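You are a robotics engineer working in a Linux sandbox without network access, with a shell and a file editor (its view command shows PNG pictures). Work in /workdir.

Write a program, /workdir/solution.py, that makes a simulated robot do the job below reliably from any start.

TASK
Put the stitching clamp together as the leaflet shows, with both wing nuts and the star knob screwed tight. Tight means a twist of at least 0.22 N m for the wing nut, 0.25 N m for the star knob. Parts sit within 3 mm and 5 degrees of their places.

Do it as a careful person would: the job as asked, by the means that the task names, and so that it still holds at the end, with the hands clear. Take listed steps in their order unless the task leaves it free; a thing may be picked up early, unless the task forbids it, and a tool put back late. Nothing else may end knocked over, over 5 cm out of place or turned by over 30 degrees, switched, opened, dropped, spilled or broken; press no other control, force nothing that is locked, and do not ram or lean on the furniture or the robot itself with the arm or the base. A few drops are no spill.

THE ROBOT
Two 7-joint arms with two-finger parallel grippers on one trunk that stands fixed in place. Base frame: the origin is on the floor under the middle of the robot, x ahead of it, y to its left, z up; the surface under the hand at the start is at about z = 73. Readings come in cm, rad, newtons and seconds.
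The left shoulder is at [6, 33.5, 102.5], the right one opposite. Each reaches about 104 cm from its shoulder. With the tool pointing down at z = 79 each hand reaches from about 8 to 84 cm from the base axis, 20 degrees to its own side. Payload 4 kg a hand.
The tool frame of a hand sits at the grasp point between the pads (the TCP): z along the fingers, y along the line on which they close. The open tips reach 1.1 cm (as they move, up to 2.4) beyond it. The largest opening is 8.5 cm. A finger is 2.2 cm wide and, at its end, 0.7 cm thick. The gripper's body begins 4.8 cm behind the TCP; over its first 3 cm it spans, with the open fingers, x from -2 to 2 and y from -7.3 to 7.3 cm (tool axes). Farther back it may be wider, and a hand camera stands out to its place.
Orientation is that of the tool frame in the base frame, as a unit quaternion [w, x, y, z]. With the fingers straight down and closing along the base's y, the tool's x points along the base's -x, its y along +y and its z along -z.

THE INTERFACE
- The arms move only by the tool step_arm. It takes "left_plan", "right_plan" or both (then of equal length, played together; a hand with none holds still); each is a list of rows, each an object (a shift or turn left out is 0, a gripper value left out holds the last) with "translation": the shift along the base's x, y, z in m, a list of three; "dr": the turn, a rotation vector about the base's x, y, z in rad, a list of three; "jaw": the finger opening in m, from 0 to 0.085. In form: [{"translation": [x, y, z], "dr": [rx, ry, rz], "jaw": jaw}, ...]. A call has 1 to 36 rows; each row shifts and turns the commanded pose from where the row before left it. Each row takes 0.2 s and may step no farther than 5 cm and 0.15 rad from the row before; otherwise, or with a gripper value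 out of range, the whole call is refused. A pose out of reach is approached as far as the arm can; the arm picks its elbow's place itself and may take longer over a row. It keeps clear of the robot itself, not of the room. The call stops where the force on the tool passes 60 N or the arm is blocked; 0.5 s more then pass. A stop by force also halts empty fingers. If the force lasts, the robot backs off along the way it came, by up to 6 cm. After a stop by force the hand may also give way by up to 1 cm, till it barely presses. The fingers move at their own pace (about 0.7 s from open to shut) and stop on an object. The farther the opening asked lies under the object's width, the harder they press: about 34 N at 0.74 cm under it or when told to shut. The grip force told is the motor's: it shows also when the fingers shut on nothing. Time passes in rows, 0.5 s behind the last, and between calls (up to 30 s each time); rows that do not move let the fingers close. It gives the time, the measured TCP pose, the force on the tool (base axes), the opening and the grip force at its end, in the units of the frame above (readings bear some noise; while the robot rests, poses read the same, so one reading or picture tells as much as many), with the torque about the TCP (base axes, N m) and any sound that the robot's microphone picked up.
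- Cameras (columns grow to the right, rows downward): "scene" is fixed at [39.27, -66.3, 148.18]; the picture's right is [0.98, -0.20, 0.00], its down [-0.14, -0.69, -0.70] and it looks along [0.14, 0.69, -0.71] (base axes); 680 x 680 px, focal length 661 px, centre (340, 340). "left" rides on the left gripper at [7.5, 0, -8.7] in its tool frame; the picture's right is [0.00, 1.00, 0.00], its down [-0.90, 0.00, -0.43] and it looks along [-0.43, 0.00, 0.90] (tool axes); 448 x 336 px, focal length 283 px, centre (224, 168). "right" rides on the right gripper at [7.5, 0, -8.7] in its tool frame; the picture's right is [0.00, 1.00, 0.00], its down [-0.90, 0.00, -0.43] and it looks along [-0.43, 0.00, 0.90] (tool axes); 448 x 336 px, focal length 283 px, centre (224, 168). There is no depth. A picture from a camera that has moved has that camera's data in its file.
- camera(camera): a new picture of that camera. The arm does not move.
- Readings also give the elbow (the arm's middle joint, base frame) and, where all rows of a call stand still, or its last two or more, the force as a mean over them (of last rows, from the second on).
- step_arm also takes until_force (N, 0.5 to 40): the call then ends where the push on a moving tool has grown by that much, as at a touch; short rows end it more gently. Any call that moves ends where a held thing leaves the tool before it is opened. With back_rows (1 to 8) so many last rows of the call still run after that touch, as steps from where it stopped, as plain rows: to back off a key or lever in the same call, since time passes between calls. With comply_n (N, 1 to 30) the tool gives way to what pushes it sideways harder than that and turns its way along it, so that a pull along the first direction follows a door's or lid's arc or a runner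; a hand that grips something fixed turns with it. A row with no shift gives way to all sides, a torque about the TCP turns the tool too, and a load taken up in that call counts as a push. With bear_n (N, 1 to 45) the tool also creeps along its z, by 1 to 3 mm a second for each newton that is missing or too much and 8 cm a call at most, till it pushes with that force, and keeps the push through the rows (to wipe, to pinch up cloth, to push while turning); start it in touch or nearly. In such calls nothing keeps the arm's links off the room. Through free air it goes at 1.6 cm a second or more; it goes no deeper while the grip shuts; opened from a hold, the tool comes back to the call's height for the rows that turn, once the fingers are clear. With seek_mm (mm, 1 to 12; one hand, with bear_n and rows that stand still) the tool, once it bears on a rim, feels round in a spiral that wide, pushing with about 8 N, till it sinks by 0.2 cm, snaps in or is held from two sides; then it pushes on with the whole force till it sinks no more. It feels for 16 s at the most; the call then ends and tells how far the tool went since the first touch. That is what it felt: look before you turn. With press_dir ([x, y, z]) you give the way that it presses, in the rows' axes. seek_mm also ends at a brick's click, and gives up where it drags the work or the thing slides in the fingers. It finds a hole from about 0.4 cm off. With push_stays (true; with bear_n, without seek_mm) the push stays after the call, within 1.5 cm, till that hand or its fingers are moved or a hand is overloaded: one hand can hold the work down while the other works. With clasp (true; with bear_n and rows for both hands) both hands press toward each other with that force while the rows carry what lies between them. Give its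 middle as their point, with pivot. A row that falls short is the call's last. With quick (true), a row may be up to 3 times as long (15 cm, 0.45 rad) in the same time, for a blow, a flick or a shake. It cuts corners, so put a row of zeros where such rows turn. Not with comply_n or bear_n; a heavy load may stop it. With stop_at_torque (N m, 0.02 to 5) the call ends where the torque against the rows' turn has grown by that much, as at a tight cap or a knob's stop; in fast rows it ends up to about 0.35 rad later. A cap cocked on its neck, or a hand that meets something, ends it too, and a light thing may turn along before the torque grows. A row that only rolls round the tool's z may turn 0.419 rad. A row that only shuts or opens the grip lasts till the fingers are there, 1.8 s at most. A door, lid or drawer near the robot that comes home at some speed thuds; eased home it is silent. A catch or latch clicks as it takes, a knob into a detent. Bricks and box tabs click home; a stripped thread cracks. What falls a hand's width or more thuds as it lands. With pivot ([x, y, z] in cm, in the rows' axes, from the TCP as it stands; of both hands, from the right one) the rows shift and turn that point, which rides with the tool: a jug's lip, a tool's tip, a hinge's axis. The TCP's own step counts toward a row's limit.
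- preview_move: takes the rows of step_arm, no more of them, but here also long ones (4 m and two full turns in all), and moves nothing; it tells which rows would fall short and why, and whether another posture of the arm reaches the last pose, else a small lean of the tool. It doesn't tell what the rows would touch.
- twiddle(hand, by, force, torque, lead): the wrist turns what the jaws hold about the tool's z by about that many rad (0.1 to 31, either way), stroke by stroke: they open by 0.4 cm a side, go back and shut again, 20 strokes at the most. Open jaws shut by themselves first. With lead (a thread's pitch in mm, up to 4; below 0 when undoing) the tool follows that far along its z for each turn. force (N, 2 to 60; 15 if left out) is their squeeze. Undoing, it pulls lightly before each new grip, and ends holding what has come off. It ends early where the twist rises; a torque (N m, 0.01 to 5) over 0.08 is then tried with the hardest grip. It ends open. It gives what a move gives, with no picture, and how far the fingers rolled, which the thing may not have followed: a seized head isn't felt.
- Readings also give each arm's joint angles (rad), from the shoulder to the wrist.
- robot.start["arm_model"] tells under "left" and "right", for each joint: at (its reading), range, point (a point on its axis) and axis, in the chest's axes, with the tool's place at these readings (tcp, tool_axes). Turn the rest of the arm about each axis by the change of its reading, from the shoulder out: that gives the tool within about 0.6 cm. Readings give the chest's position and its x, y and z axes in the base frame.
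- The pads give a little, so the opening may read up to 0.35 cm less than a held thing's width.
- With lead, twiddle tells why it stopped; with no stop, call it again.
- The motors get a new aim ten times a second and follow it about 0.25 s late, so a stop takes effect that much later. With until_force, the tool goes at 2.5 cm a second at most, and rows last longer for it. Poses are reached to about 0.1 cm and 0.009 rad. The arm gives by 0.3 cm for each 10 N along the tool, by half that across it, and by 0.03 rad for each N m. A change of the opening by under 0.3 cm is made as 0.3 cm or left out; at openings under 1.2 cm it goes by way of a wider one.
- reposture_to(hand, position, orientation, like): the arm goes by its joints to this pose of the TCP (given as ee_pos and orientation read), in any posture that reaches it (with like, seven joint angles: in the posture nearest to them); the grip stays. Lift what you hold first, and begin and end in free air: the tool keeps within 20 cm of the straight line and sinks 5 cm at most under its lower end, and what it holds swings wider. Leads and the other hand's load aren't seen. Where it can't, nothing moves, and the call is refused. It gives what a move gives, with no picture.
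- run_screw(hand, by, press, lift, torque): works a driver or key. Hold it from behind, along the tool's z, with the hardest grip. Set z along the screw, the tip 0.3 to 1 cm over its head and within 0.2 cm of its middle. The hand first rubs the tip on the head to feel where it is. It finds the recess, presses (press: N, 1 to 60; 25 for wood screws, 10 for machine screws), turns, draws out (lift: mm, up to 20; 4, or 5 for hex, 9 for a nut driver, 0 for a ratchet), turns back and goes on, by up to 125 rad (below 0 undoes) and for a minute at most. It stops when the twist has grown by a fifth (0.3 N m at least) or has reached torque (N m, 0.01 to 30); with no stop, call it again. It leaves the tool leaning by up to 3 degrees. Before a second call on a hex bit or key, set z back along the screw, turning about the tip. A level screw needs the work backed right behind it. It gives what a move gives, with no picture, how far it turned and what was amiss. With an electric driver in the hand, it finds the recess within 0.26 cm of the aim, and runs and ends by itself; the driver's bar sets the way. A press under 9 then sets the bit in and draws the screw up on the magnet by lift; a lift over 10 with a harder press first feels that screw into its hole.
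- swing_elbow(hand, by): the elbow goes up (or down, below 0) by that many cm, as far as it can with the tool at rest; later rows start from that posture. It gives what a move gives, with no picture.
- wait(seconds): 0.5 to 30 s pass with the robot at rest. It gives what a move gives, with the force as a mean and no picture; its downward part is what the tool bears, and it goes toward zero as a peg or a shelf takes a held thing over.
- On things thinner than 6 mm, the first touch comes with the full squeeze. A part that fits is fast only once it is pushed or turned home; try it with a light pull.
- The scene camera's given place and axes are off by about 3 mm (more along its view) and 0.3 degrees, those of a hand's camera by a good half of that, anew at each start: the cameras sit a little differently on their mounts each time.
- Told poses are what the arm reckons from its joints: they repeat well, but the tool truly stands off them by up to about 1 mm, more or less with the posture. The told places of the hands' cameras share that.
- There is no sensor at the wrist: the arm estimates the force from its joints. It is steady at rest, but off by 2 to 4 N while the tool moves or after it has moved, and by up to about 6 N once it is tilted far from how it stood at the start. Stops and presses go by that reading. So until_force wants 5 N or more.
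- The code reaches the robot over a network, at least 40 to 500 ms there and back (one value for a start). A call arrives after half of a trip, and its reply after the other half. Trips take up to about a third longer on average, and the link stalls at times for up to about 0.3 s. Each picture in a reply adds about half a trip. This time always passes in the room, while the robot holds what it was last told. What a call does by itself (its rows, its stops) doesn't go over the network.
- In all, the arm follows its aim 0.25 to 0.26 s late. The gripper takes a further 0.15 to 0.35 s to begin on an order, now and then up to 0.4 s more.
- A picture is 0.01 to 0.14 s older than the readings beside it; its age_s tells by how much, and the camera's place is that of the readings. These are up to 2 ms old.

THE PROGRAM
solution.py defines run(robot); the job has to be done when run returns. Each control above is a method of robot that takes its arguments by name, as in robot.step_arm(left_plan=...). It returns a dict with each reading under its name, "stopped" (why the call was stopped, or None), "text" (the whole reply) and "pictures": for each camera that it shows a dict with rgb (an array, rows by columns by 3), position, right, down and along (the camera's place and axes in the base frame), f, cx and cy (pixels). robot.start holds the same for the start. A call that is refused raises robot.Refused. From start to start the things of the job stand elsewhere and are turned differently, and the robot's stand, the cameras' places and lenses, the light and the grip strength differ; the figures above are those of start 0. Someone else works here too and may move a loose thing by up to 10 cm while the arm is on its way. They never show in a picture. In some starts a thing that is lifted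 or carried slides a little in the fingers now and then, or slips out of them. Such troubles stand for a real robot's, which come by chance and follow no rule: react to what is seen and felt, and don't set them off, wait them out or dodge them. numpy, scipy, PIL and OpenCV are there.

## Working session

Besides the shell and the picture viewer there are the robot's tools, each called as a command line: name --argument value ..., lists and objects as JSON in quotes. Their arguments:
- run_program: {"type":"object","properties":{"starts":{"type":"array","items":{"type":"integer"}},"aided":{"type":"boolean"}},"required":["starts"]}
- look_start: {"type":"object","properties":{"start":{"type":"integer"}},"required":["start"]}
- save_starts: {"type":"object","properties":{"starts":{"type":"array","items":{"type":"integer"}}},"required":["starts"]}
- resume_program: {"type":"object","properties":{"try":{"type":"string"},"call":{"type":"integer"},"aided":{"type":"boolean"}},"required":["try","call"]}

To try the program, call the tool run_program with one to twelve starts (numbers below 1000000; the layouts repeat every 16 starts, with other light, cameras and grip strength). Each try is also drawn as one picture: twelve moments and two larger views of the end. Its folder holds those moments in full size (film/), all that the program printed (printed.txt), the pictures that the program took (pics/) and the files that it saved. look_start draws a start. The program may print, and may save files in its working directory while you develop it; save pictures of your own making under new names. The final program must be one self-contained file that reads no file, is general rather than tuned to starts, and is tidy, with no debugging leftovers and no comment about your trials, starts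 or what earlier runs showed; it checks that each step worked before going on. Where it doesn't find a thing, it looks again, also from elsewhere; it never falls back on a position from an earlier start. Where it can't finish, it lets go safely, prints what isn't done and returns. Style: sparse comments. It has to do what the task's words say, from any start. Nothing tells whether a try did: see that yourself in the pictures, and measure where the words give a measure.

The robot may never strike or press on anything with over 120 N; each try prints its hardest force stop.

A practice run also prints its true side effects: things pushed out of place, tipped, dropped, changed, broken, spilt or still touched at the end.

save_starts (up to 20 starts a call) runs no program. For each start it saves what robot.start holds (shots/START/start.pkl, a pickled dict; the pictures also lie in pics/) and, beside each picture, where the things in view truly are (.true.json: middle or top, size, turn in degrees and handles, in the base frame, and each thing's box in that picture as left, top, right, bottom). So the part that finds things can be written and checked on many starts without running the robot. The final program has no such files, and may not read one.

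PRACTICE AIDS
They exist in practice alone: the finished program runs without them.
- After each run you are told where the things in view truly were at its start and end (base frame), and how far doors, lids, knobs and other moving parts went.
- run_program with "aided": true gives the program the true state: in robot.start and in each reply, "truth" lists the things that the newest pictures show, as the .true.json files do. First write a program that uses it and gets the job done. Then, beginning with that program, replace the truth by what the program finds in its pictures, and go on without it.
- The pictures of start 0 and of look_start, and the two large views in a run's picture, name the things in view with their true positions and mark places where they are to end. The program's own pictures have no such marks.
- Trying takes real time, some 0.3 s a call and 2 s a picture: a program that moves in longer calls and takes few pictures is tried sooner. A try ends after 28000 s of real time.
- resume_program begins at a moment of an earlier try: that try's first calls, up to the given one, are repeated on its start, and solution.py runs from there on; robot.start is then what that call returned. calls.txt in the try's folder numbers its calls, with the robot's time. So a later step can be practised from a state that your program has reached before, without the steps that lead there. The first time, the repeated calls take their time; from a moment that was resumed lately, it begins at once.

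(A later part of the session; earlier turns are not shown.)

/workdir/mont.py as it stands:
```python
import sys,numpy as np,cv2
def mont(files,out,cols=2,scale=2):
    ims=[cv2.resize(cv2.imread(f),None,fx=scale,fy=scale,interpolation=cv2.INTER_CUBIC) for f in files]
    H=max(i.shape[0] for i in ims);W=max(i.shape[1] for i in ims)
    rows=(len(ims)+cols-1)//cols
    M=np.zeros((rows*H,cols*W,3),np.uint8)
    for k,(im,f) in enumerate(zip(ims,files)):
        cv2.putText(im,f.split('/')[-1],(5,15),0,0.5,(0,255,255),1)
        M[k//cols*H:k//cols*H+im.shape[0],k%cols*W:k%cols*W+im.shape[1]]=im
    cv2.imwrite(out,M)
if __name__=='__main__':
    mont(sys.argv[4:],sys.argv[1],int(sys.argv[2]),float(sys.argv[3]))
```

View /workdir/v/a.png

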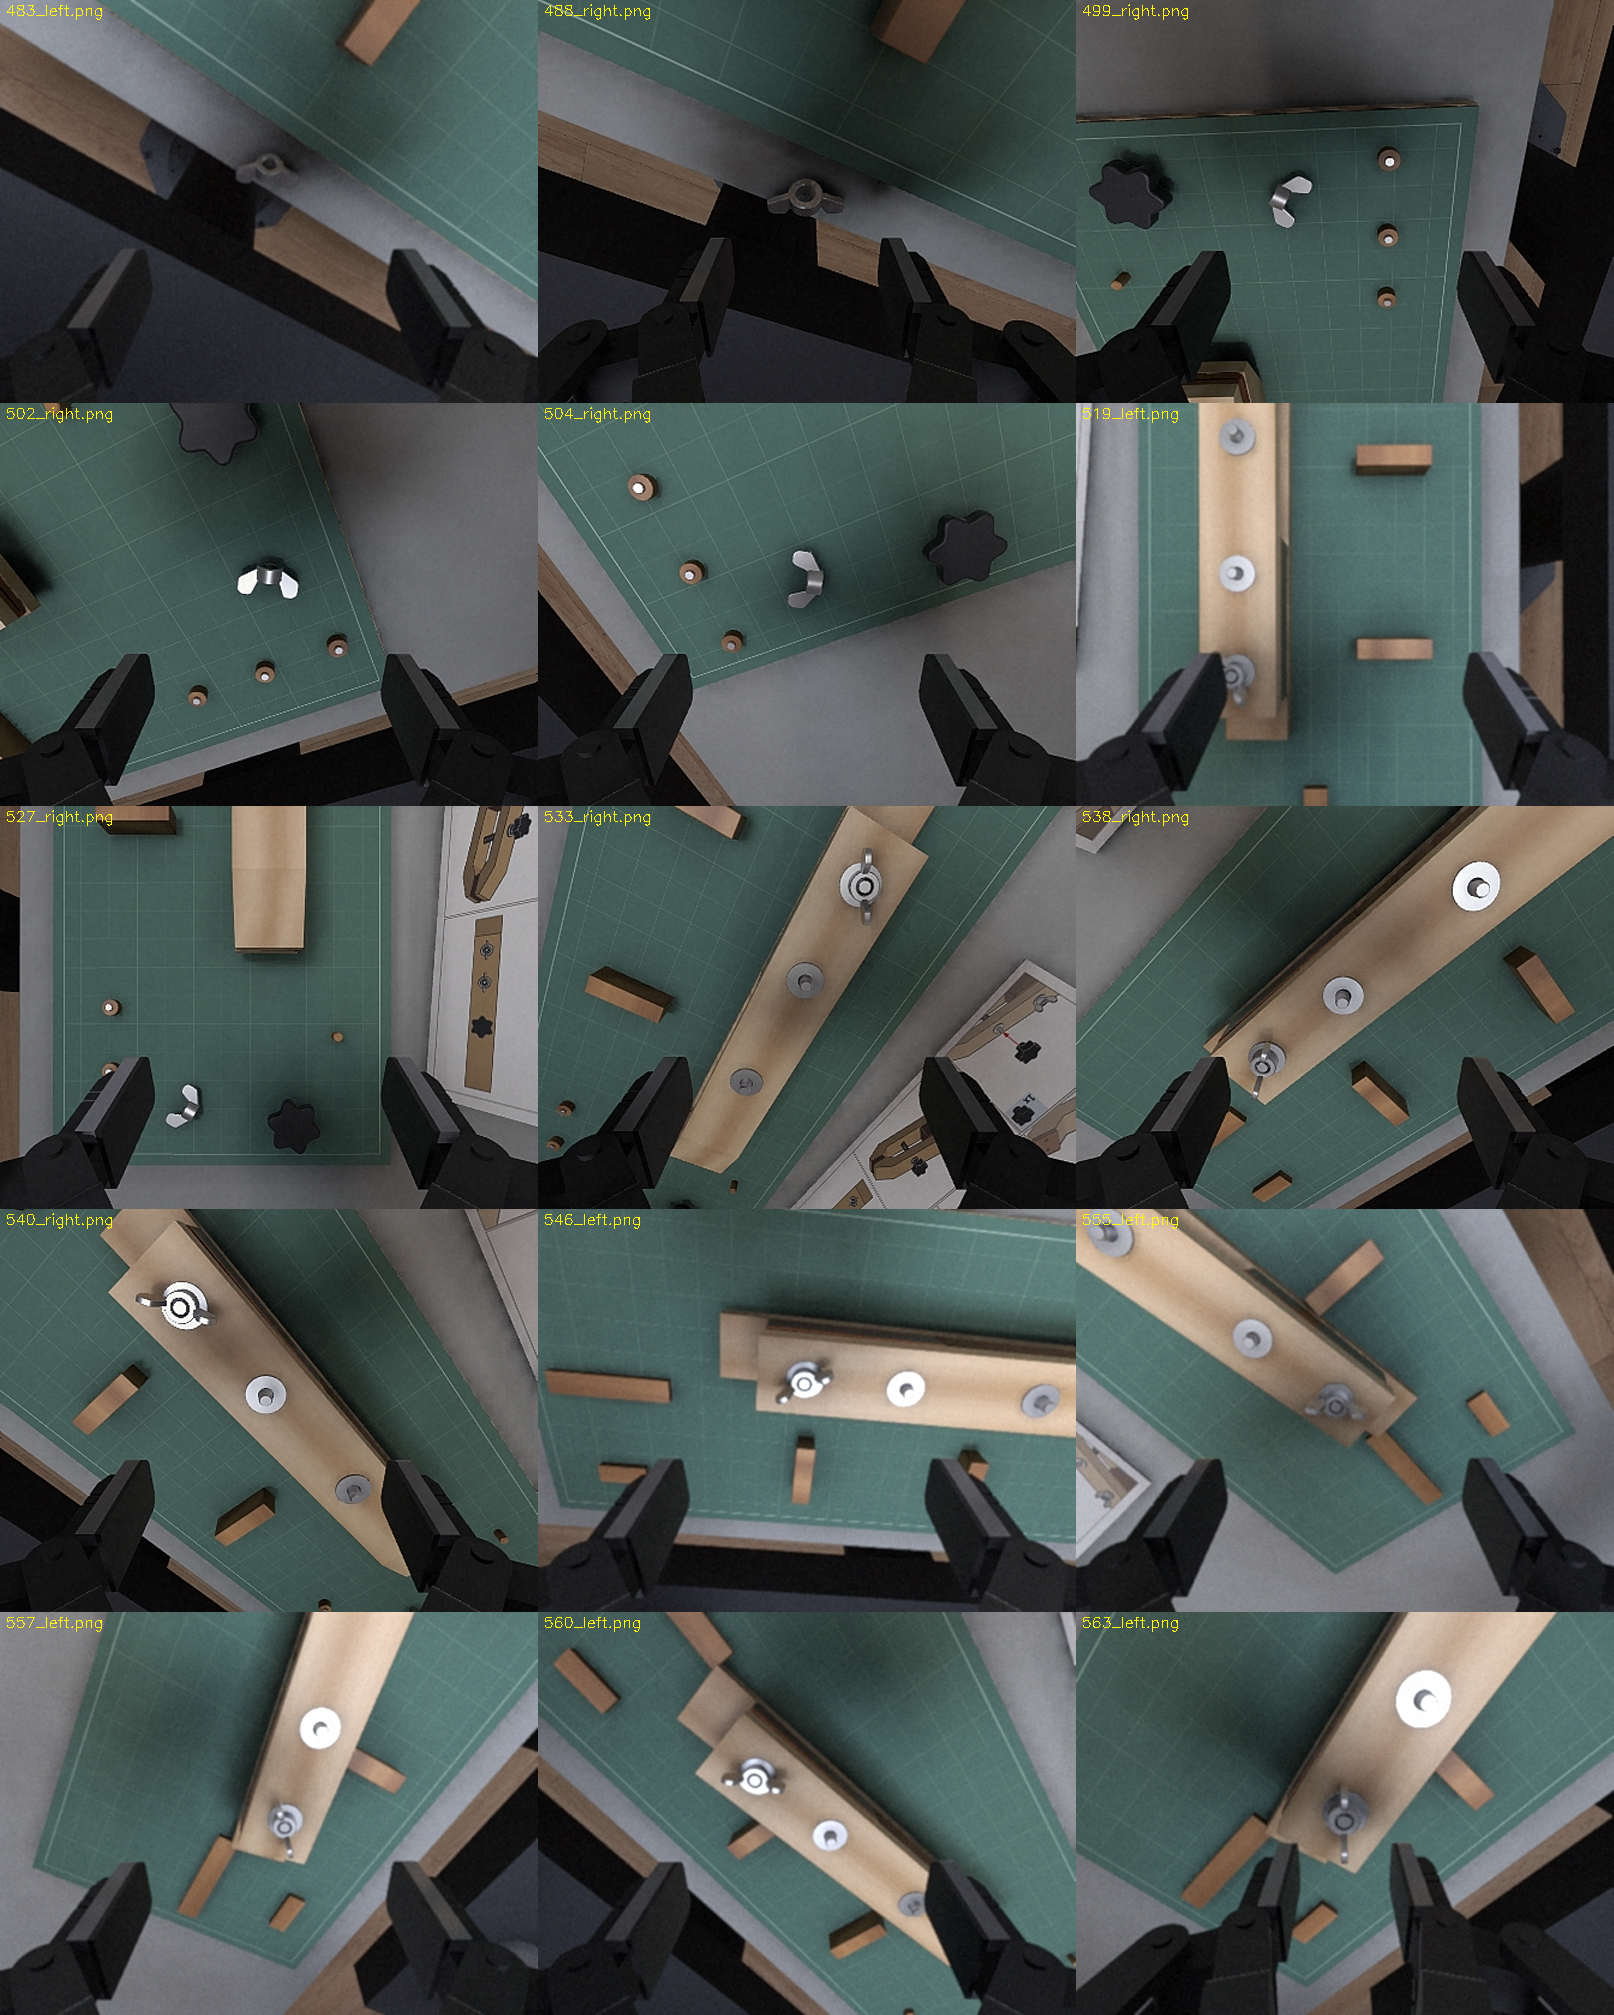

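```bash
cd /workdir; P=runs/028_start58/pics; sed -n '590,790p' runs/028_start58/calls.txt | awk '{printf "%s:%s:%s  ", $1,$2,substr($4,1,3)} END {print ""}'; ls $P | grep png | tail -95 | tr '\n' ' '
```

```text
590:1159.3:pre  591:1161.6:ste  592:1161.7:cam  593:1162.8:ste  594:1164.4:ste  595:1166.5:ste  596:1167.7:ste  597:1172.2:ste  598:1172.3:cam  599:1173.7:ste  600:1173.8:cam  601:1175.3:ste  602:1176.3:ste  603:1177.5:ste  604:1178.7:ste  605:1180.4:ste  606:1183.0:ste  607:1185.7:ste  608:1188.2:ste  609:1190.8:ste  610:1191.9:ste  611:1193.1:ste  612:1193.2:cam  613:1194.6:ste  614:1194.7:cam  615:1196.2:ste  616:1197.2:ste  617:1198.3:ste  618:1200.9:ste  619:1203.6:ste  620:1206.2:ste  621:1208.8:ste  622:1209.8:ste  623:1211.1:ste  624:1211.2:cam  625:1212.6:ste  626:1212.7:cam  627:1214.3:ste  628:1215.3:ste  629:1216.7:ste  630:1219.3:ste  631:1221.9:ste  632:1224.5:ste  633:1227.2:ste  634:1228.3:ste  635:1232.0:ste  636:1233.9:ste  637:1234.9:ste  638:1236.3:ste  639:1237.5:ste  640:1240.6:ste  641:1243.6:rep  642:1247.2:ste  643:1247.3:cam  644:1249.0:ste  645:1249.1:cam  646:1251.5:ste  647:1251.7:cam  648:1253.4:ste  649:1253.5:cam  650:1257.0:ste  651:1258.7:rep  652:1261.6:ste  653:1261.7:cam  654:1263.4:ste  655:1263.5:cam  656:1265.2:ste  657:1265.3:cam  658:1267.2:ste  659:1267.3:cam  660:1282.5:ste  661:1282.7:cam  662:1285.1:ste  663:1285.2:cam  664:1290.4:ste  665:1293.5:rep  666:1296.0:ste  667:1296.1:cam  668:1298.3:ste  669:1298.4:cam  670:1300.7:ste  671:1300.8:cam  672:1308.1:ste  673:1308.9:rep  674:1311.3:ste  675:1311.4:cam  676:1313.6:ste  677:1313.7:cam  678:1315.9:ste  679:1316.0:cam  680:1323.4:ste  681:1325.0:rep  682:1328.2:ste  683:1328.3:cam  684:1330.0:ste  685:1330.1:cam  686:1331.8:ste  687:1332.0:cam  688:1333.8:ste  689:1333.9:cam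  690:1337.6:ste  691:1339.5:rep  692:1342.7:ste  693:1342.8:cam  694:1344.6:ste  695:1344.7:cam  696:1346.5:ste  697:1346.6:cam  698:1348.4:ste  699:1348.6:cam  700:1363.3:ste  701:1363.4:cam  702:1365.9:ste  703:1366.0:cam  704:1371.9:ste  705:1375.0:rep  706:1377.6:ste  707:1377.7:cam  708:1379.9:ste  709:1380.0:cam  710:1382.2:ste  711:1382.3:cam  712:1390.5:ste  713:1390.6:cam  714:1392.5:ste  715:1392.6:cam  716:1394.9:ste  717:1395.0:cam  718:1404.0:ste  719:1406.4:rep  720:1409.1:ste  721:1409.2:cam  722:1411.1:ste  723:1411.2:cam  724:1413.0:ste  725:1413.1:cam  726:1414.8:ste  727:1414.9:cam  728:1418.4:ste  729:1419.8:rep  730:1423.3:ste  731:1423.4:cam  732:1425.1:ste  733:1425.2:cam  734:1427.0:ste  735:1427.0:cam  736:1428.8:ste  737:1428.9:cam  738:1445.6:ste  739:1445.9:cam  740:1448.3:ste  741:1448.4:cam  742:1452.2:ste  743:1452.3:cam  744:1454.6:ste  745:1454.7:cam  746:1458.2:ste  747:1458.3:cam  748:1460.3:ste  749:1460.4:cam  750:1462.9:ste  751:1463.0:cam  752:1463.8:pre  753:1465.5:ste  754:1465.6:cam  755:1466.8:ste  756:1468.3:ste  757:1470.4:ste  758:1471.6:ste  759:1475.8:ste  760:1475.9:cam  761:1477.2:ste  762:1477.3:cam  763:1478.8:ste  764:1479.8:ste  765:1481.0:ste  766:1482.2:ste  767:1484.6:ste  768:1485.6:ste  769:1491.8:ste  770:1493.0:ste  771:1494.2:ste  772:1500.0:ste  773:1504.2:rep  774:1504.2:pre  775:1508.3:ste  776:1511.5:ste  777:1517.3:ste  778:1521.4:ste  779:1521.5:cam  780:1524.0:ste  781:1524.1:cam  782:1527.3:ste  783:1528.3:ste  784:1529.5:ste  785:1530.7:ste  786:1532.5:ste  787:1533.9:ste  788:1536.9:ste  789:1542.4:ste  790:1545.3:ste  
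434_right.png 438_left.png 440_left.png 445_right.png 447_right.png 449_right.png 452_right.png 463_right.png 465_right.png 467_right.png 473_left.png 479_left.png 481_left.png 497_left.png 499_left.png 536_left.png 538_left.png 547_left.png 549_left.png 551_left.png 553_left.png 555_left.png 558_left.png 564_left.png 566_left.png 584_left.png 586_left.png 624_left.png 626_left.png 634_right.png 636_right.png 638_right.png 640_right.png 642_right.png 645_right.png 652_right.png 654_right.png 666_right.png 668_right.png 678_right.png 680_right.png 698_left.png 700_left.png 702_left.png 704_left.png 708_right.png 710_right.png 712_right.png 714_right.png 716_right.png 718_right.png 723_left.png 725_left.png 727_left.png 731_right.png 733_right.png 735_right.png 739_left.png 741_left.png 743_left.png 745_left.png 749_right.png 751_right.png 753_right.png 755_right.png 758_right.png 760_right.png 764_left.png 766_left.png 768_left.png 770_left.png 772_left.png 774_left.png 778_left.png 780_left.png 782_left.png 784_left.png 788_right.png 790_right.png 792_right.png 794_right.png 797_right.png 799_right.png 801_right.png 803_right.png 805_right.png 807_right.png 809_right.png 812_right.png 818_right.png 820_right.png 837_right.png 840_right.png 878_right.png 880_right.png 
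```

```bash
cd /workdir; python3 - <<'E'
import cv2,numpy as np,glob
ims=[]
for n in (48,49,50,51,52,55,56,57,58,59):
    im=cv2.imread(f'runs/028_start{n}/film.png')
    c=im[600:1000,120:520]
    f=sorted(glob.glob(f'runs/028_start{n}/film/*.png'))[-1]
    c=cv2.imread(f)
    c=cv2.resize(c[80:560,100:640],None,fx=0.75,fy=0.75,interpolation=cv2.INTER_AREA)
    cv2.putText(c,str(n),(5,20),0,0.7,(0,255,255),2); ims.append(c)
ims+= [np.zeros_like(ims[0])]*2
cv2.imwrite('v/a.png',np.vstack([np.hstack(ims[i:i+4]) for i in (0,4,8)]))
E
```

```text
(no output)
```

View /workdir/v/a.png

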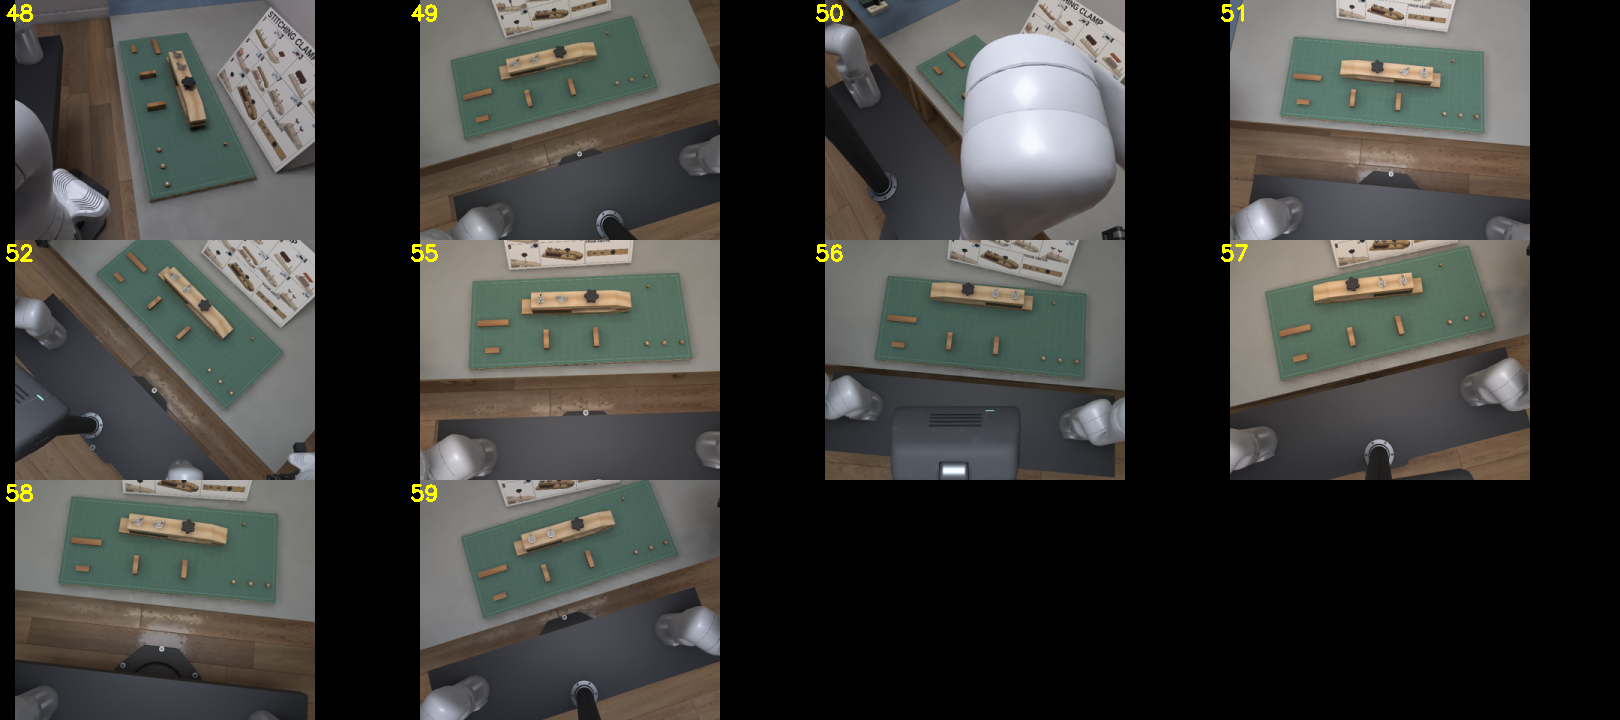

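```bash
cd /workdir; P=runs/028_start58/pics; Q=runs/028_start50/pics; python3 mont.py v/a.png 4 0.9 $P/640_right.png $P/645_right.png $P/652_right.png $P/654_right.png $P/666_right.png $P/668_right.png $P/678_right.png $P/680_right.png $P/702_left.png $P/712_right.png $P/725_left.png $P/733_right.png $P/753_right.png $P/792_right.png $P/805_right.png $P/812_right.png $P/818_right.png $P/820_right.png $(ls $Q/*.png | tail -2)
```

```text
(no output)
```

View /workdir/v/a.png

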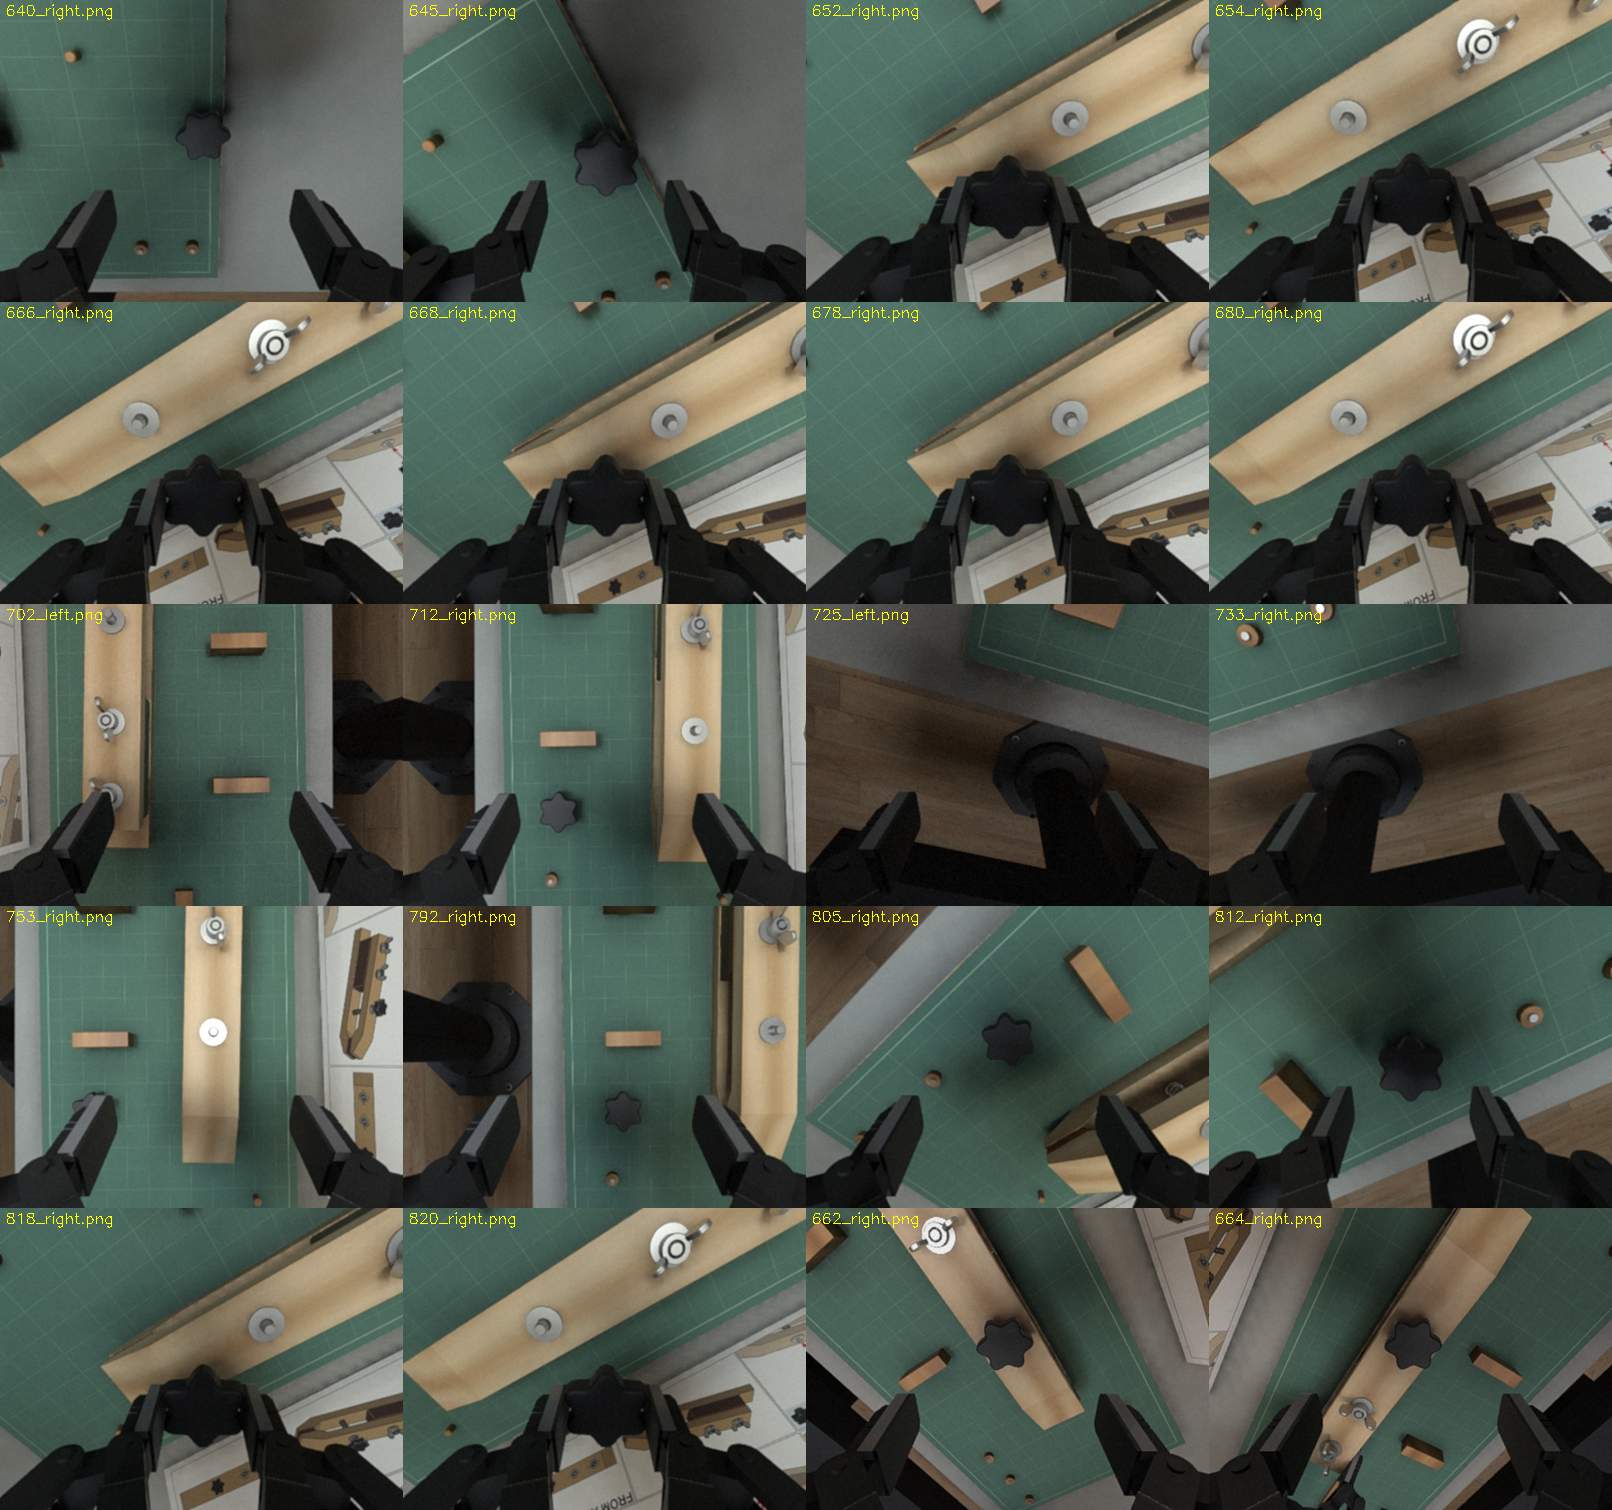

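```bash
cd /workdir/dev/src; cat c_parts.py e_find.py
```

```text
# ---------------------------------------------------------------- the parts, each with z up from the face it rests on

BOLTS, BOLT_TOP, THREAD_PITCH = (-10.75, -4.25, 4.75), 8.17, 0.125
PINS_X, PINS_TOP = 15.0, 3.35
BOARD_THICKNESS = 1.5
BOARD_TOP = 73.0 + BOARD_THICKNESS


def across(profile, half_width):
    return [(x, y, z) for x, z in profile for y in (-half_width, half_width)]


def bolted_jaw():
    s = Shape(0.4)
    tip = [(10.25, 1.76), (12.25, 0), (17.25, 2.0), (17.25, 2.98), (12.75, 2.98)]
    s.slab([(-17.25, 0), *tip[1:], tip[0], (-17.25, 1.76)], 5.0, solid=False)
    s.blocks(box_corners(-17.25, 12.25, -2.5, 2.5, 0, 1.76), across(tip, 2.5))
    s.step = 0.15
    for x in BOLTS:
        s.prism(circle(0.395, 24, x), 5.7, BOLT_TOP - 0.12, rims=(0, 0))
        s.ring(circle(0.31, 12, x), BOLT_TOP)
    for y in (-1.3, 1.3):
        s.ring(circle(0.22, 12, PINS_X, y), PINS_TOP)
    return s.done()


def drilled_jaw():
    s = Shape(0.4)
    tip = [(8.5, 0), (11.1, -1.22), (15.5, -1.22), (15.5, -0.2), (10.5, 1.78)]
    s.slab([(-15.5, 0), *tip, (-15.5, 1.78)], 5.0, solid=False)
    s.blocks(box_corners(-15.5, 10.5, -2.5, 2.5, 0, 1.78), across(tip, 2.5),
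             box_corners(11.1, 15.4, -2.5, 2.5, -1.62, -1.22))
    s.step = 0.1
    for x in BOLTS:
        s.ring(circle(0.44, 16, x - 1.75), 1.78)
    return s.done()


def plate(length, width, thickness, corner, hole, hole_x):
    s = Shape(0.25).prism(rounded(length, width, corner), 0, thickness, rims=(0.5, 1))
    s.step = 0.1
    for x in (-hole_x, hole_x):
        s.ring(circle(hole, 16, x), thickness).ring(circle(hole, 16, x), 0, -1)
    return s.done()


def washer():
    s = Shape(0.15).prism(circle(1.195, 36), 0, 0.2, rims=(0.3, 1))
    return s.ring(circle(0.445, 16), 0.2).ring(circle(0.445, 16), 0, -1).done()


def wing_nut():
    s = Shape(0.12).prism(circle(0.77), 0, 1.0, rims=(0.3, 1), sides=0.4)
    s.ring(circle(0.43, 16), 1.0).ring(circle(0.43, 16), 0, -1)
    wing = np.array([(0.7, 0.27), (1.83, 0.97), (1.88, 1.4), (1.86, 1.78), (1.62, 2.0), (1.08, 2.0), (0.68, 1.0)])
    for side in (-1, 1):
        s.slab(wing * [side, 1], 0.31, rims=(0.7, 0.7), sides=0.7)
    return s.done()


def star_knob():
    star = circle(1, 60) * (1.9 + 0.3 * np.cos(np.arange(60) * PI / 5))[:, None]
    s = Shape(0.15, creases=0.4).prism(star, 1.35, 2.38, solid=False)
    lobes = np.array([(2.2, 0), (2.0, 0.42), (1.35, 0.75), (-1.35, 0.75), (-2.0, 0.42)])
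    lobes = np.vstack([at_height(np.vstack([lobes, -lobes]), z) for z in (1.35, 2.38)])
    s.blocks(*(lobes @ turn(Z * k * PI / 3) for k in range(3)))
    return s.prism(circle(0.8), 0, 1.35, rims=(0.5, 0), sides=0.5).done()


def spring():
    s = Shape(0.12).prism(circle(0.68), 0.1, 3.36, rims=(0.8, 0.8), sides=0.6)
    for z, facing in itertools.product(np.linspace(0.55, 2.85, 6), (-1, 1)):
        s.ring(circle(0.65), z, facing, 0.8)
    s.ring(circle(0.5), 3.36, 1, 0.6).ring(circle(0.5), 0.1, -1, 0.6)
    return s.blocks(at_height(circle(0.68), 0).tolist() + [Z]).done()


# the tool's yaw, the width, the fingertips' height and how much higher they may be, a cost, a shift along x,
# the turn by which the fingers square the part, the tool's pitches, and how far the width may shrink as the part turns
Grip = namedtuple("Grip", "yaw width tips spare cost along skew pitches slack",
                  defaults=(0, 0, 0, tuple(np.arange(-12, 13) / 4), 0))
# log red/green, log green/blue and log brightness against the board's green; size and height of the top face
Face = namedtuple("Face", "colour length width height")


@dataclass(eq=False)
class Part:
    name: str
    shape: Shape
    period: float
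    grips: tuple = ()
    face: Face = None
    stand: float = 0.0
    threaded: bool = False
    most_tilt: float = 180
    bears: tuple = ()


def plate_grips(tips, spare):
    return tuple(Grip(0, 5.0, tips, spare, abs(along) / 3, along) for along in (0, -3, 3))


def corner_grips(outline):
    for yaw in (k * PI / 12 for k in range(12) if k % 6):
        width = round(float(np.ptp(outline @ (-math.sin(yaw), math.cos(yaw)))), 1)
        yield Grip(yaw, width, 0, 0.15, 4, pitches=(-0.25, 0, 0.25), slack=width - np.ptp(outline, axis=0).min())


def washer_grips():
    """The rim well inside the pads' lower corners; a washer that lies flat leaves them only the very corner."""
    for pitch in np.arange(-5, 6) / 4:
        sin, cos = math.sin(pitch), math.cos(pitch)
        tips, along = 0.1 - 0.4 * cos - 0.5 * abs(sin), 0.6 * sin - 0.5 * np.sign(sin) * cos
        yield Grip(0, 2.35, tips, 0.15, 0, along, pitches=(pitch,))
    for pitch in (-0.25, 0.25):
        yield Grip(0, 2.35, -0.4, 0.6, 1.5, -2.2 * pitch, pitches=(pitch,))


BOLTED_JAW = Part("bolted jaw", bolted_jaw(), 2 * PI, face=Face((0.46, 0.13, 0.36), 34.5, 5, 1.9), most_tilt=0)
DRILLED_JAW = Part("drilled jaw", drilled_jaw(), 2 * PI, (Grip(0, 5.0, 0.1, 0.9, along=-1),),
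                   Face((0.44, 0.1, 0.5), 31, 5, 4.0), stand=0.75, most_tilt=30)
PAD = Part("jaw pad", plate(5, 4.3, 0.4, 0.48, 0.3, 1.3), PI,
           (Grip(0, 4.3, 0, 0.15), Grip(PI / 2, 5.0, 0, 0.15, 1), *corner_grips(rounded(5, 4.3, 0.48))),
           Face((0.66, 0.05, -0.2), 5, 4.3, 1.0), stand=0.8, most_tilt=90)
SPACER = Part("spacer", plate(12.5, 5, 3, 0.35, 0.45, 3.25), PI, plate_grips(1.0, 0.9),
              Face((0.62, 0.05, -0.7), 12.5, 5, 2.6))
SHIM = Part("shim", plate(12.5, 5, 0.4, 0.38, 0.45, 3.25), PI, plate_grips(-0.45, 0.57),
            Face((0.76, 0.32, 0), 12.5, 5, 1.0), stand=0.8)
SPRING = Part("spring", spring(), 0, (Grip(0, 1.38, 1.4, 0.8),), most_tilt=90)
WASHER = Part("washer", washer(), 0, tuple(washer_grips()), stand=0.8, most_tilt=90)
NUT = Part("wing nut", wing_nut(), PI,
           (*(Grip(yaw, 1.52, 0.25, 0.45, 2.4 * abs(yaw), skew=yaw) for yaw in (0, 0.5, -0.5)),
            *(Grip(PI / 2, 3.7, 0.25, 1.0, 2 + abs(x), x) for x in (0, 0.5, -0.5)),
            *(Grip(0, 0.31, 1.05, 0.55, 5, x) for x in (1.4, -1.4))), threaded=True)
KNOB = Part("star knob", star_knob(), PI / 3,
            (Grip(0, 4.0, 1.1, 0.6), Grip(PI / 6, 4.35, 1.1, 0.6, 1.2)), threaded=True)

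# the leaflet's order; each seat is in the bolted jaw's frame
STEPS = [(PAD, flat_pose(PINS_X, 0, 2.98, PI / 2)),
         (SPACER, flat_pose(-7.5, 0, 1.76, 0)),
         (SHIM, flat_pose(-7.5, 0, 4.76, 0)),
         (SPRING, flat_pose(BOLTS[2], 0, 1.76, 0)),
         (DRILLED_JAW, flat_pose(1.75, 0, 5.16, 0)),
         *((WASHER, flat_pose(x, 0, 6.94, 0)) for x in BOLTS),
         *((part, flat_pose(x, 0, 7.14, 0)) for part, x in zip((NUT, NUT, KNOB), BOLTS))]


def entry_height(part, seat):
    """How far above its seat a part first meets the pins or bolts."""
    return (PINS_TOP if part is PAD else BOLT_TOP) - seat[2, 3]


# ---------------------------------------------------------------- the gripper, in its tool frame

MOUNT = pose((7.5, 0, -8.7), turn(Y * -0.4445) @ turn(Z * PI / 2))
WIDEST = 8.5


def open_fingers():
    s = Shape(0.15)
    lines = [((-1.1, 4.27, -2.4), (-1.1, 4.27, 0.8), -Y), ((-0.8, 4.27, 1.13), (0.8, 4.27, 1.13), -Y),
             ((1.14, 4.37, 0.69), (1.14, 4.78, 0.69), X), ((1.14, 4.88, 0.55), (1.14, 4.88, -2.55), X),
             ((1.14, 4.5, -2.67), (1.14, 4.83, -2.67), X)]
    for (a, b, normal), mirror in itertools.product(lines, (np.ones(3), np.array([1, -1, 1]))):
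        s.edge(a * mirror, b * mirror, normal * mirror, normal * mirror, crease=True)
    return s.blocks(box_corners(-0.1, 0.1, -4.7, 4.7, -0.9, -0.7)).done()


OPEN_FINGERS = open_fingers()


def finger_reach(opening):
    return float(np.interp(opening, (0, 1, 2.4, 4, 5, 6, 7, 8.5), (2.45, 2.44, 2.38, 2.23, 2.08, 1.88, 1.63, 1.09)))


def gripper_boxes(opening):
    """Rows of x0, x1, y0, y1, z0, z1: the two pads first, then the rest of the fingers, the body and the cameras."""
    tip, half = finger_reach(opening), opening / 2
    finger = [(-1.1, 1.1, half, half + 0.72, tip - 3.8, tip),
              (-1.0, 1.0, half, half + 1.3, tip - 4.4, tip - 0.6),
              (-1.6, 1.6, half, half + 3.3, tip - 6.5, tip - 4.2),
              (-2.0, 2.0, half, 6.4 + 0.13 * opening, -9.6, tip - 6.2)]
    boxes = [b for x0, x1, y0, y1, z0, z1 in finger for b in ((x0, x1, y0, y1, z0, z1), (x0, x1, -y1, -y0, z0, z1))]
    body = [(-2, 2, -4.2, 4.2, -10, -4.8), (-4, 4, -4, 4, -34, -9.8)]
    cameras = [(-5.7, -3, -2.5, 2.5, -12.5, -8.1), (6.5, 10.1, -1.8, 1.8, -12.5, -8.1), (3, 8.2, -5, 5, -19, -12.5)]
    return np.array(boxes + body + cameras)


@functools.lru_cache(None)
def gripper_cloud(opening, boxes=None):
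    """Points on the gripper, each with the share of a margin that it has to keep above things."""
    clouds = []
    for box in gripper_boxes(opening)[:boxes]:
        spacing = np.clip(-box[5] / 6, 0.55, 1.6)
        grid = np.stack(np.meshgrid(*(np.linspace(a, b, 2 + int((b - a) / spacing)) for a, b in box.reshape(3, 2))), -1)
        clouds.append(grid[(np.isclose(grid, box[::2]) | np.isclose(grid, box[1::2])).any(-1)])
    cloud, tip = np.vstack(clouds), finger_reach(opening)
    return np.column_stack([cloud, np.clip((tip - cloud[:, 2] - 1) / 4, 0, 1)])


# ---------------------------------------------------------------- finding things

CELL = 0.25
BOARD = Shape(1.0).prism(rounded(69.8, 29.7, 0.1), -BOARD_THICKNESS, 0, rims=(0, 1), sides=0).done()
# what is fixed to the board, in its frame: the stands for the parts and a peg
FIXTURES = [box_corners(-11.3, -9.7, -10, -4, 0, 2.37), box_corners(4.2, 5.8, -10, -4, 0, 2.37),
            box_corners(-32.5, -22.5, -1.5, 0.5, 0, 0.75), box_corners(-29.7, -25.3, -10.4, -8.6, 0, 0.75),
            box_corners(23, 24, 9.6, 10.6, 0, 1.2),
            *(box_corners(x - 0.5, x + 0.5, -10, -9, 0, 0.75) for x in (21, 26.5, 32))]
LEAFLET_WIDTH, LEAFLET_SIDE = 42.0, [(-0.9, 0), (12.4, 26.8), (14.5, 26.8), (19.5, 0)]
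Sighting = namedtuple("Sighting", "T share evidence")
UNSEEN = Sighting(None, 0.0, -NEVER)


def plan_of(views, images, frame, xs, ys, z, covers=()):
    """The mean of the views' images at the given heights, the fainter the fewer views show a cell."""
    gx, gy = np.meshgrid(xs, ys)
    points = carry(frame, np.dstack([gx, gy, np.broadcast_to(z, gx.shape)]))
    total, count = np.zeros(gx.shape), np.zeros(gx.shape)
    for view, image in zip(views, images):
        pixels = view.project(points).astype(np.float32)
        seen = cv2.remap(view.uncovered(covers), pixels, None, cv2.INTER_NEAREST)
        total += seen * cv2.remap(image.astype(np.float32), pixels, None, cv2.INTER_LINEAR)
        count += seen
    return (total / (count + 0.2)).astype(np.float32)


def turned_plans(plan, xs, ys, yaws):
    """For each yaw: the plan resampled with its columns along that yaw, and the map from its cells to x, y."""
    n = int(math.hypot(len(xs), len(ys)))
    for yaw in yaws:
        R = turn(Z * yaw)[:2, :2]
        M = np.column_stack([R, np.array([len(xs), len(ys)]) / 2 - R @ [n / 2, n / 2]])
        place = M * CELL + [[0, 0, xs[0]], [0, 0, ys[0]]]
        yield yaw, cv2.warpAffine(plan, M, (n, n), flags=cv2.INTER_LINEAR | cv2.WARP_INVERSE_MAP), place


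def box_mean(plan, length, width):
    return cv2.blur(plan, (int(length / CELL) | 1, int(width / CELL) | 1))


def disc(radius):
    return cv2.getStructuringElement(cv2.MORPH_ELLIPSE, (2 * round(radius / CELL) + 1,) * 2)


def peaks(score, apart, count):
    for _ in range(count):
        _, best, _, at = cv2.minMaxLoc(score)
        cv2.circle(score, at, int(apart / CELL), 0, -1)
        yield best, at


def oblongs(plan, xs, ys, length, width, yaws, count):
    """The best places for a filled oblong with nothing round it: (score, x, y, yaw) each."""
    share, found, kept = length * width / ((length + 2) * (width + 2)), [], []
    for yaw, image, place in turned_plans(plan, xs, ys, yaws):
        inside = box_mean(image, length, width)
        score = inside - 0.7 * (box_mean(image, length + 2, width + 2) - share * inside) / (1 - share)
        found += [(best, *(place @ [*at, 1]), yaw) for best, at in peaks(score, 4, 2 * count) if best > 0.12]
    for one in sorted(found, reverse=True):
        gaps = [math.dist(one[1:3], other[1:3]) for other in kept]
        rivals = sum(abs(math.cos(yaw) * (one[2] - y) - math.sin(yaw) * (one[1] - x)) < 3 for _, x, y, yaw in kept)
        if min(gaps, default=NEVER) > 4 and rivals < 3:
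            kept.append(one)
    return kept[:count]


def find_board(views):
    """The board's pose, with x along it to the right, and the share of its outline that shows."""
    xs, ys = np.arange(10, 90, CELL), np.arange(-70, 70, CELL)
    plan = plan_of(views, [v.green for v in views], np.eye(4), xs, ys, BOARD_TOP)
    for _, x, y, yaw in oblongs(plan, xs, ys, 70, 30, np.radians(np.arange(-130, -49, 1.5)), 1):
        return fit(BOARD, flat_pose(x, y, BOARD_TOP, yaw), views, [1, 1, 0, 0, 0, 0.03], (8, 5, 3, 2, 1.5))
    return None, 0


def find_leaflet(views, board, covers):
    """The corners of the leaflet's stand, whose foot is the nearest long straight edge behind the board."""
    xs, ys = np.arange(-55, 55, CELL), np.arange(15.5, 40, CELL)
    images = [v.edges_along(v.camera[:3, :3].T @ board[:3, 0]) for v in views]
    plan, found = plan_of(views, images, board, xs, ys, -BOARD_THICKNESS, covers), []
    for yaw, image, place in turned_plans(plan, xs, ys, np.radians(np.arange(-20, 20.1, 0.5))):
        score = box_mean(image, LEAFLET_WIDTH, CELL)
        for row in np.flatnonzero(score.max(1) > 0.17):
            found.append((score[row].max(), *(place @ [score[row].argmax(), row, 1]), yaw))
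    if not found:
        return leaflet_at(board @ flat_pose(0, 17.5, -BOARD_THICKNESS, 0), 110)
    best = max(found)[0]
    nearest = min(one[2] for one in found if one[0] > 0.75 * best)
    _, x, y, yaw = max(one for one in found if one[2] < nearest + 0.6)
    return leaflet_at(board @ flat_pose(x, y, -BOARD_THICKNESS, yaw), LEAFLET_WIDTH + 3)


def leaflet_at(foot, width):
    return carry(foot, [(x, y, z) for x in (-width / 2, width / 2) for y, z in LEAFLET_SIDE])


def disc_mean(plan, radius):
    return cv2.filter2D(plan, -1, disc(radius) / np.float32(disc(radius).sum()))


def spots(views, frame, xs, ys, levels, covers):
    """Places where the pictures show something small and finely drawn or not green, and others with something dark."""
    busy = [v.busy() for v in views]
    tints = [np.moveaxis(v.tint, 2, 0) for v in views]
    dark = [np.clip((-0.1 - light) / 0.25, 0, 1) * (red > 0.15) * (yellow < 0.05) for red, yellow, light in tints]
    not_green = [np.clip((red - 0.05) / 0.15, 0, 1) for red, _, _ in tints]
    plan = plan_of(views, not_green, frame, xs, ys, levels[0] + 1.2, covers)
    fine, blots = 1.2 * disc_mean(plan, 0.8) - 1.8 * disc_mean(plan, 2), 0
    for level in levels:
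        fine = np.maximum(fine, plan_of(views, busy, frame, xs, ys, level + 0.7, covers))
        plan = plan_of(views, dark, frame, xs, ys, level + 1.9, covers)
        blots = np.maximum(blots, 1.6 * (disc_mean(plan, 1.5) - disc_mean(plan, 3.5)))
    heights = np.broadcast_to(levels[0], fine.shape)
    return [[carry(frame, [xs[i], ys[j], heights[j, i]]) for best, (i, j) in found if best > 0.3]
            for found in (peaks(fine, 1.9, 24), peaks(blots, 3, 4))]


def turns_for(part, heading, level):
    """The turns in which the part lies on level ground, or else the ones in which it may lean."""
    if part.face and part is not PAD:
        yaws = [heading + a + b for a in np.arange(0, part.period, PI) for b in (-0.06, 0, 0.06)]
        pitches, rolls = ((0,), (0,)) if level else (np.arange(-3, 4) * 0.14, np.arange(-7, 8) * PI / 14)
        return [turn(Z * y) @ turn(Y * p) @ turn(X * r) for y in yaws for p in pitches for r in rolls
                if abs(math.degrees(r)) < part.most_tilt + 1]
    if level:
        lying = [turn(Z * a) @ turn(Y * PI / 2) for a in np.arange(0, PI, 0.13) if part is SPRING]
        return [turn(Z * a) for a in np.arange(0, part.period + 1e-3, 0.13)] + lying
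    leans = [turn(tilt * np.array([math.cos(a), math.sin(a), 0]))
             for tilt in np.radians(np.arange(18, part.most_tilt + 1, 18))
             for a in np.linspace(0, 2 * PI, 1 + int(19 * math.sin(tilt)), endpoint=False)]
    return [lean @ turn(Z * a) for lean in leans for a in np.arange(0, part.period + 1e-3, 0.35)]


def freedom(part, T):
    """How a fit may move a part from this pose."""
    level = tilt_of(T) < 0.03 or part is SPRING and abs(tilt_of(T) - PI / 2) < 0.03
    return LEVEL if level else LEANING


def sighting(part, T, views, blockers=()):
    share, length = agreement(part.shape, T, views, blockers)
    share *= min(1, 2 * length / (1 + sum(view.outline(part.shape, T)[3].sum() for view in views)))
    share -= 0.05 * (freedom(part, T) is LEANING)
    return Sighting(T, share, (share - 0.3) * length * part.shape.step / len(views))


def recognise(part, views, place, board, heading=0.0, level=True, span=1.2, blockers=()):
    """The pose near a place, resting on the board, the table or the place's height, that fits the pictures best."""
    shape, height = part.shape, place[2] - board[2, 3]
    views = sorted((v for v in views if v.shows(place)), key=lambda v: norm(v.camera[:3, 3] - place))[:4]
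    if not views:
        return UNSEEN
    outside = (np.abs(carry(inverse(board), place)[:2]) - (35, 15)).max()
    overhang = span if level else norm(np.ptp(shape.hull, axis=0)) / 2
    grounds = [0] * bool(outside < span) + [-BOARD_THICKNESS] * bool(outside > -overhang)
    if part.stand and level and outside < 0:
        grounds.append(part.stand)
    steps, guesses = np.linspace(-span, span, 15), []
    for heights in [grounds] + [[height]] * bool(height > 1):
        offsets = place - Z * height + list(itertools.product(steps, steps, heights))
        for R in turns_for(part, heading, level):
            places = offsets - [*(R @ shape.middle)[:2], (shape.hull @ R[2]).min()]
            merit = sum(v.merits(shape, R, places, blockers) for v in views)
            guesses.append((merit.max(), pose(places[merit.argmax()], R)))
    guesses.sort(key=lambda guess: -guess[0])
    count, spread, reaches = (3, LEVEL, (4, 2.5, 2, 1.5)) if level else (30, LEANING, (6, 5, 4, 3, 2, 1.5))
    fits = [fit(shape, T, views, spread, reaches, blockers)[0] for _, T in guesses[:count]]
    found = [sighting(part, T, views, blockers) for T in fits if math.degrees(tilt_of(T)) < part.most_tilt + 10]
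    return max(found, key=lambda s: s.evidence, default=UNSEEN)


def identify(part, views, places, board, **how):
    """The best fit at any of the places: on level ground or, if that isn't convincing, leaning."""
    def best(level):
        found = [recognise(part, views, T[:3, 3], board, yaw_of(T), level, **how) for T in places]
        return max(found, key=lambda s: s.evidence, default=UNSEEN)

    plain = best(True)
    return max(plain, best(False), key=lambda s: s.share) if plain.share < 0.68 and part.most_tilt else plain


def certainty(part, found, views, blockers):
    """A washer's outline also fits corners and straight edges, but only in part and not from every side."""
    if part is not WASHER or found.T is None:
        return found.share
    shares, lengths = np.transpose([agreement(part.shape, found.T, [view], blockers) for view in views])
    return min([found.share, *shares[lengths > 10]]) * min(1, lengths.mean() / 43)


def shows_colour(view, part, T):
    points = carry(T, list(itertools.product(np.linspace(-1.8, 1.8, 5), (-1.4, -0.8, 0.8, 1.4), (0.4,))))
    tints = [view.tint[tuple(np.rint(view.project(p)[::-1]).astype(int))] for p in points if view.shows(p)]
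    return bool(tints) and (np.median(tints, 0)[:2] > np.subtract(part.face.colour[:2], (0.07, 0.1))).all()


def find_large(part, views, board, covers, above=0.0, slant=0.0):
    """Looks for a part by its colour, which is deeper on a slanting face, then fits its shape."""
    xs, ys, plan = np.arange(-55, 55, CELL), np.arange(-19, 34, CELL), 0
    for colour, _, _, height in (part.face, *part.bears):
        colour = colour + slant * np.array([0.17, 0.24, -0.4])
        images = [np.exp(-0.5 * (((v.tint - colour) / (0.1, 0.1 + 0.05 * slant, 0.45)) ** 2).sum(2)) for v in views]
        plan = np.maximum(plan, plan_of(views, images, board, xs, ys, above + height, covers))
    _, length, width, _ = part.face
    yaws = np.radians(np.arange(0, 180, 1.5 if length > 20 else 5))
    found = oblongs(plan, xs, ys, length, width, yaws, 6 if length > 20 else 3)
    places = [board @ flat_pose(x, y, above, yaw) for _, x, y, yaw in found]
    return identify(part, views, places, board, span=2.0)
```

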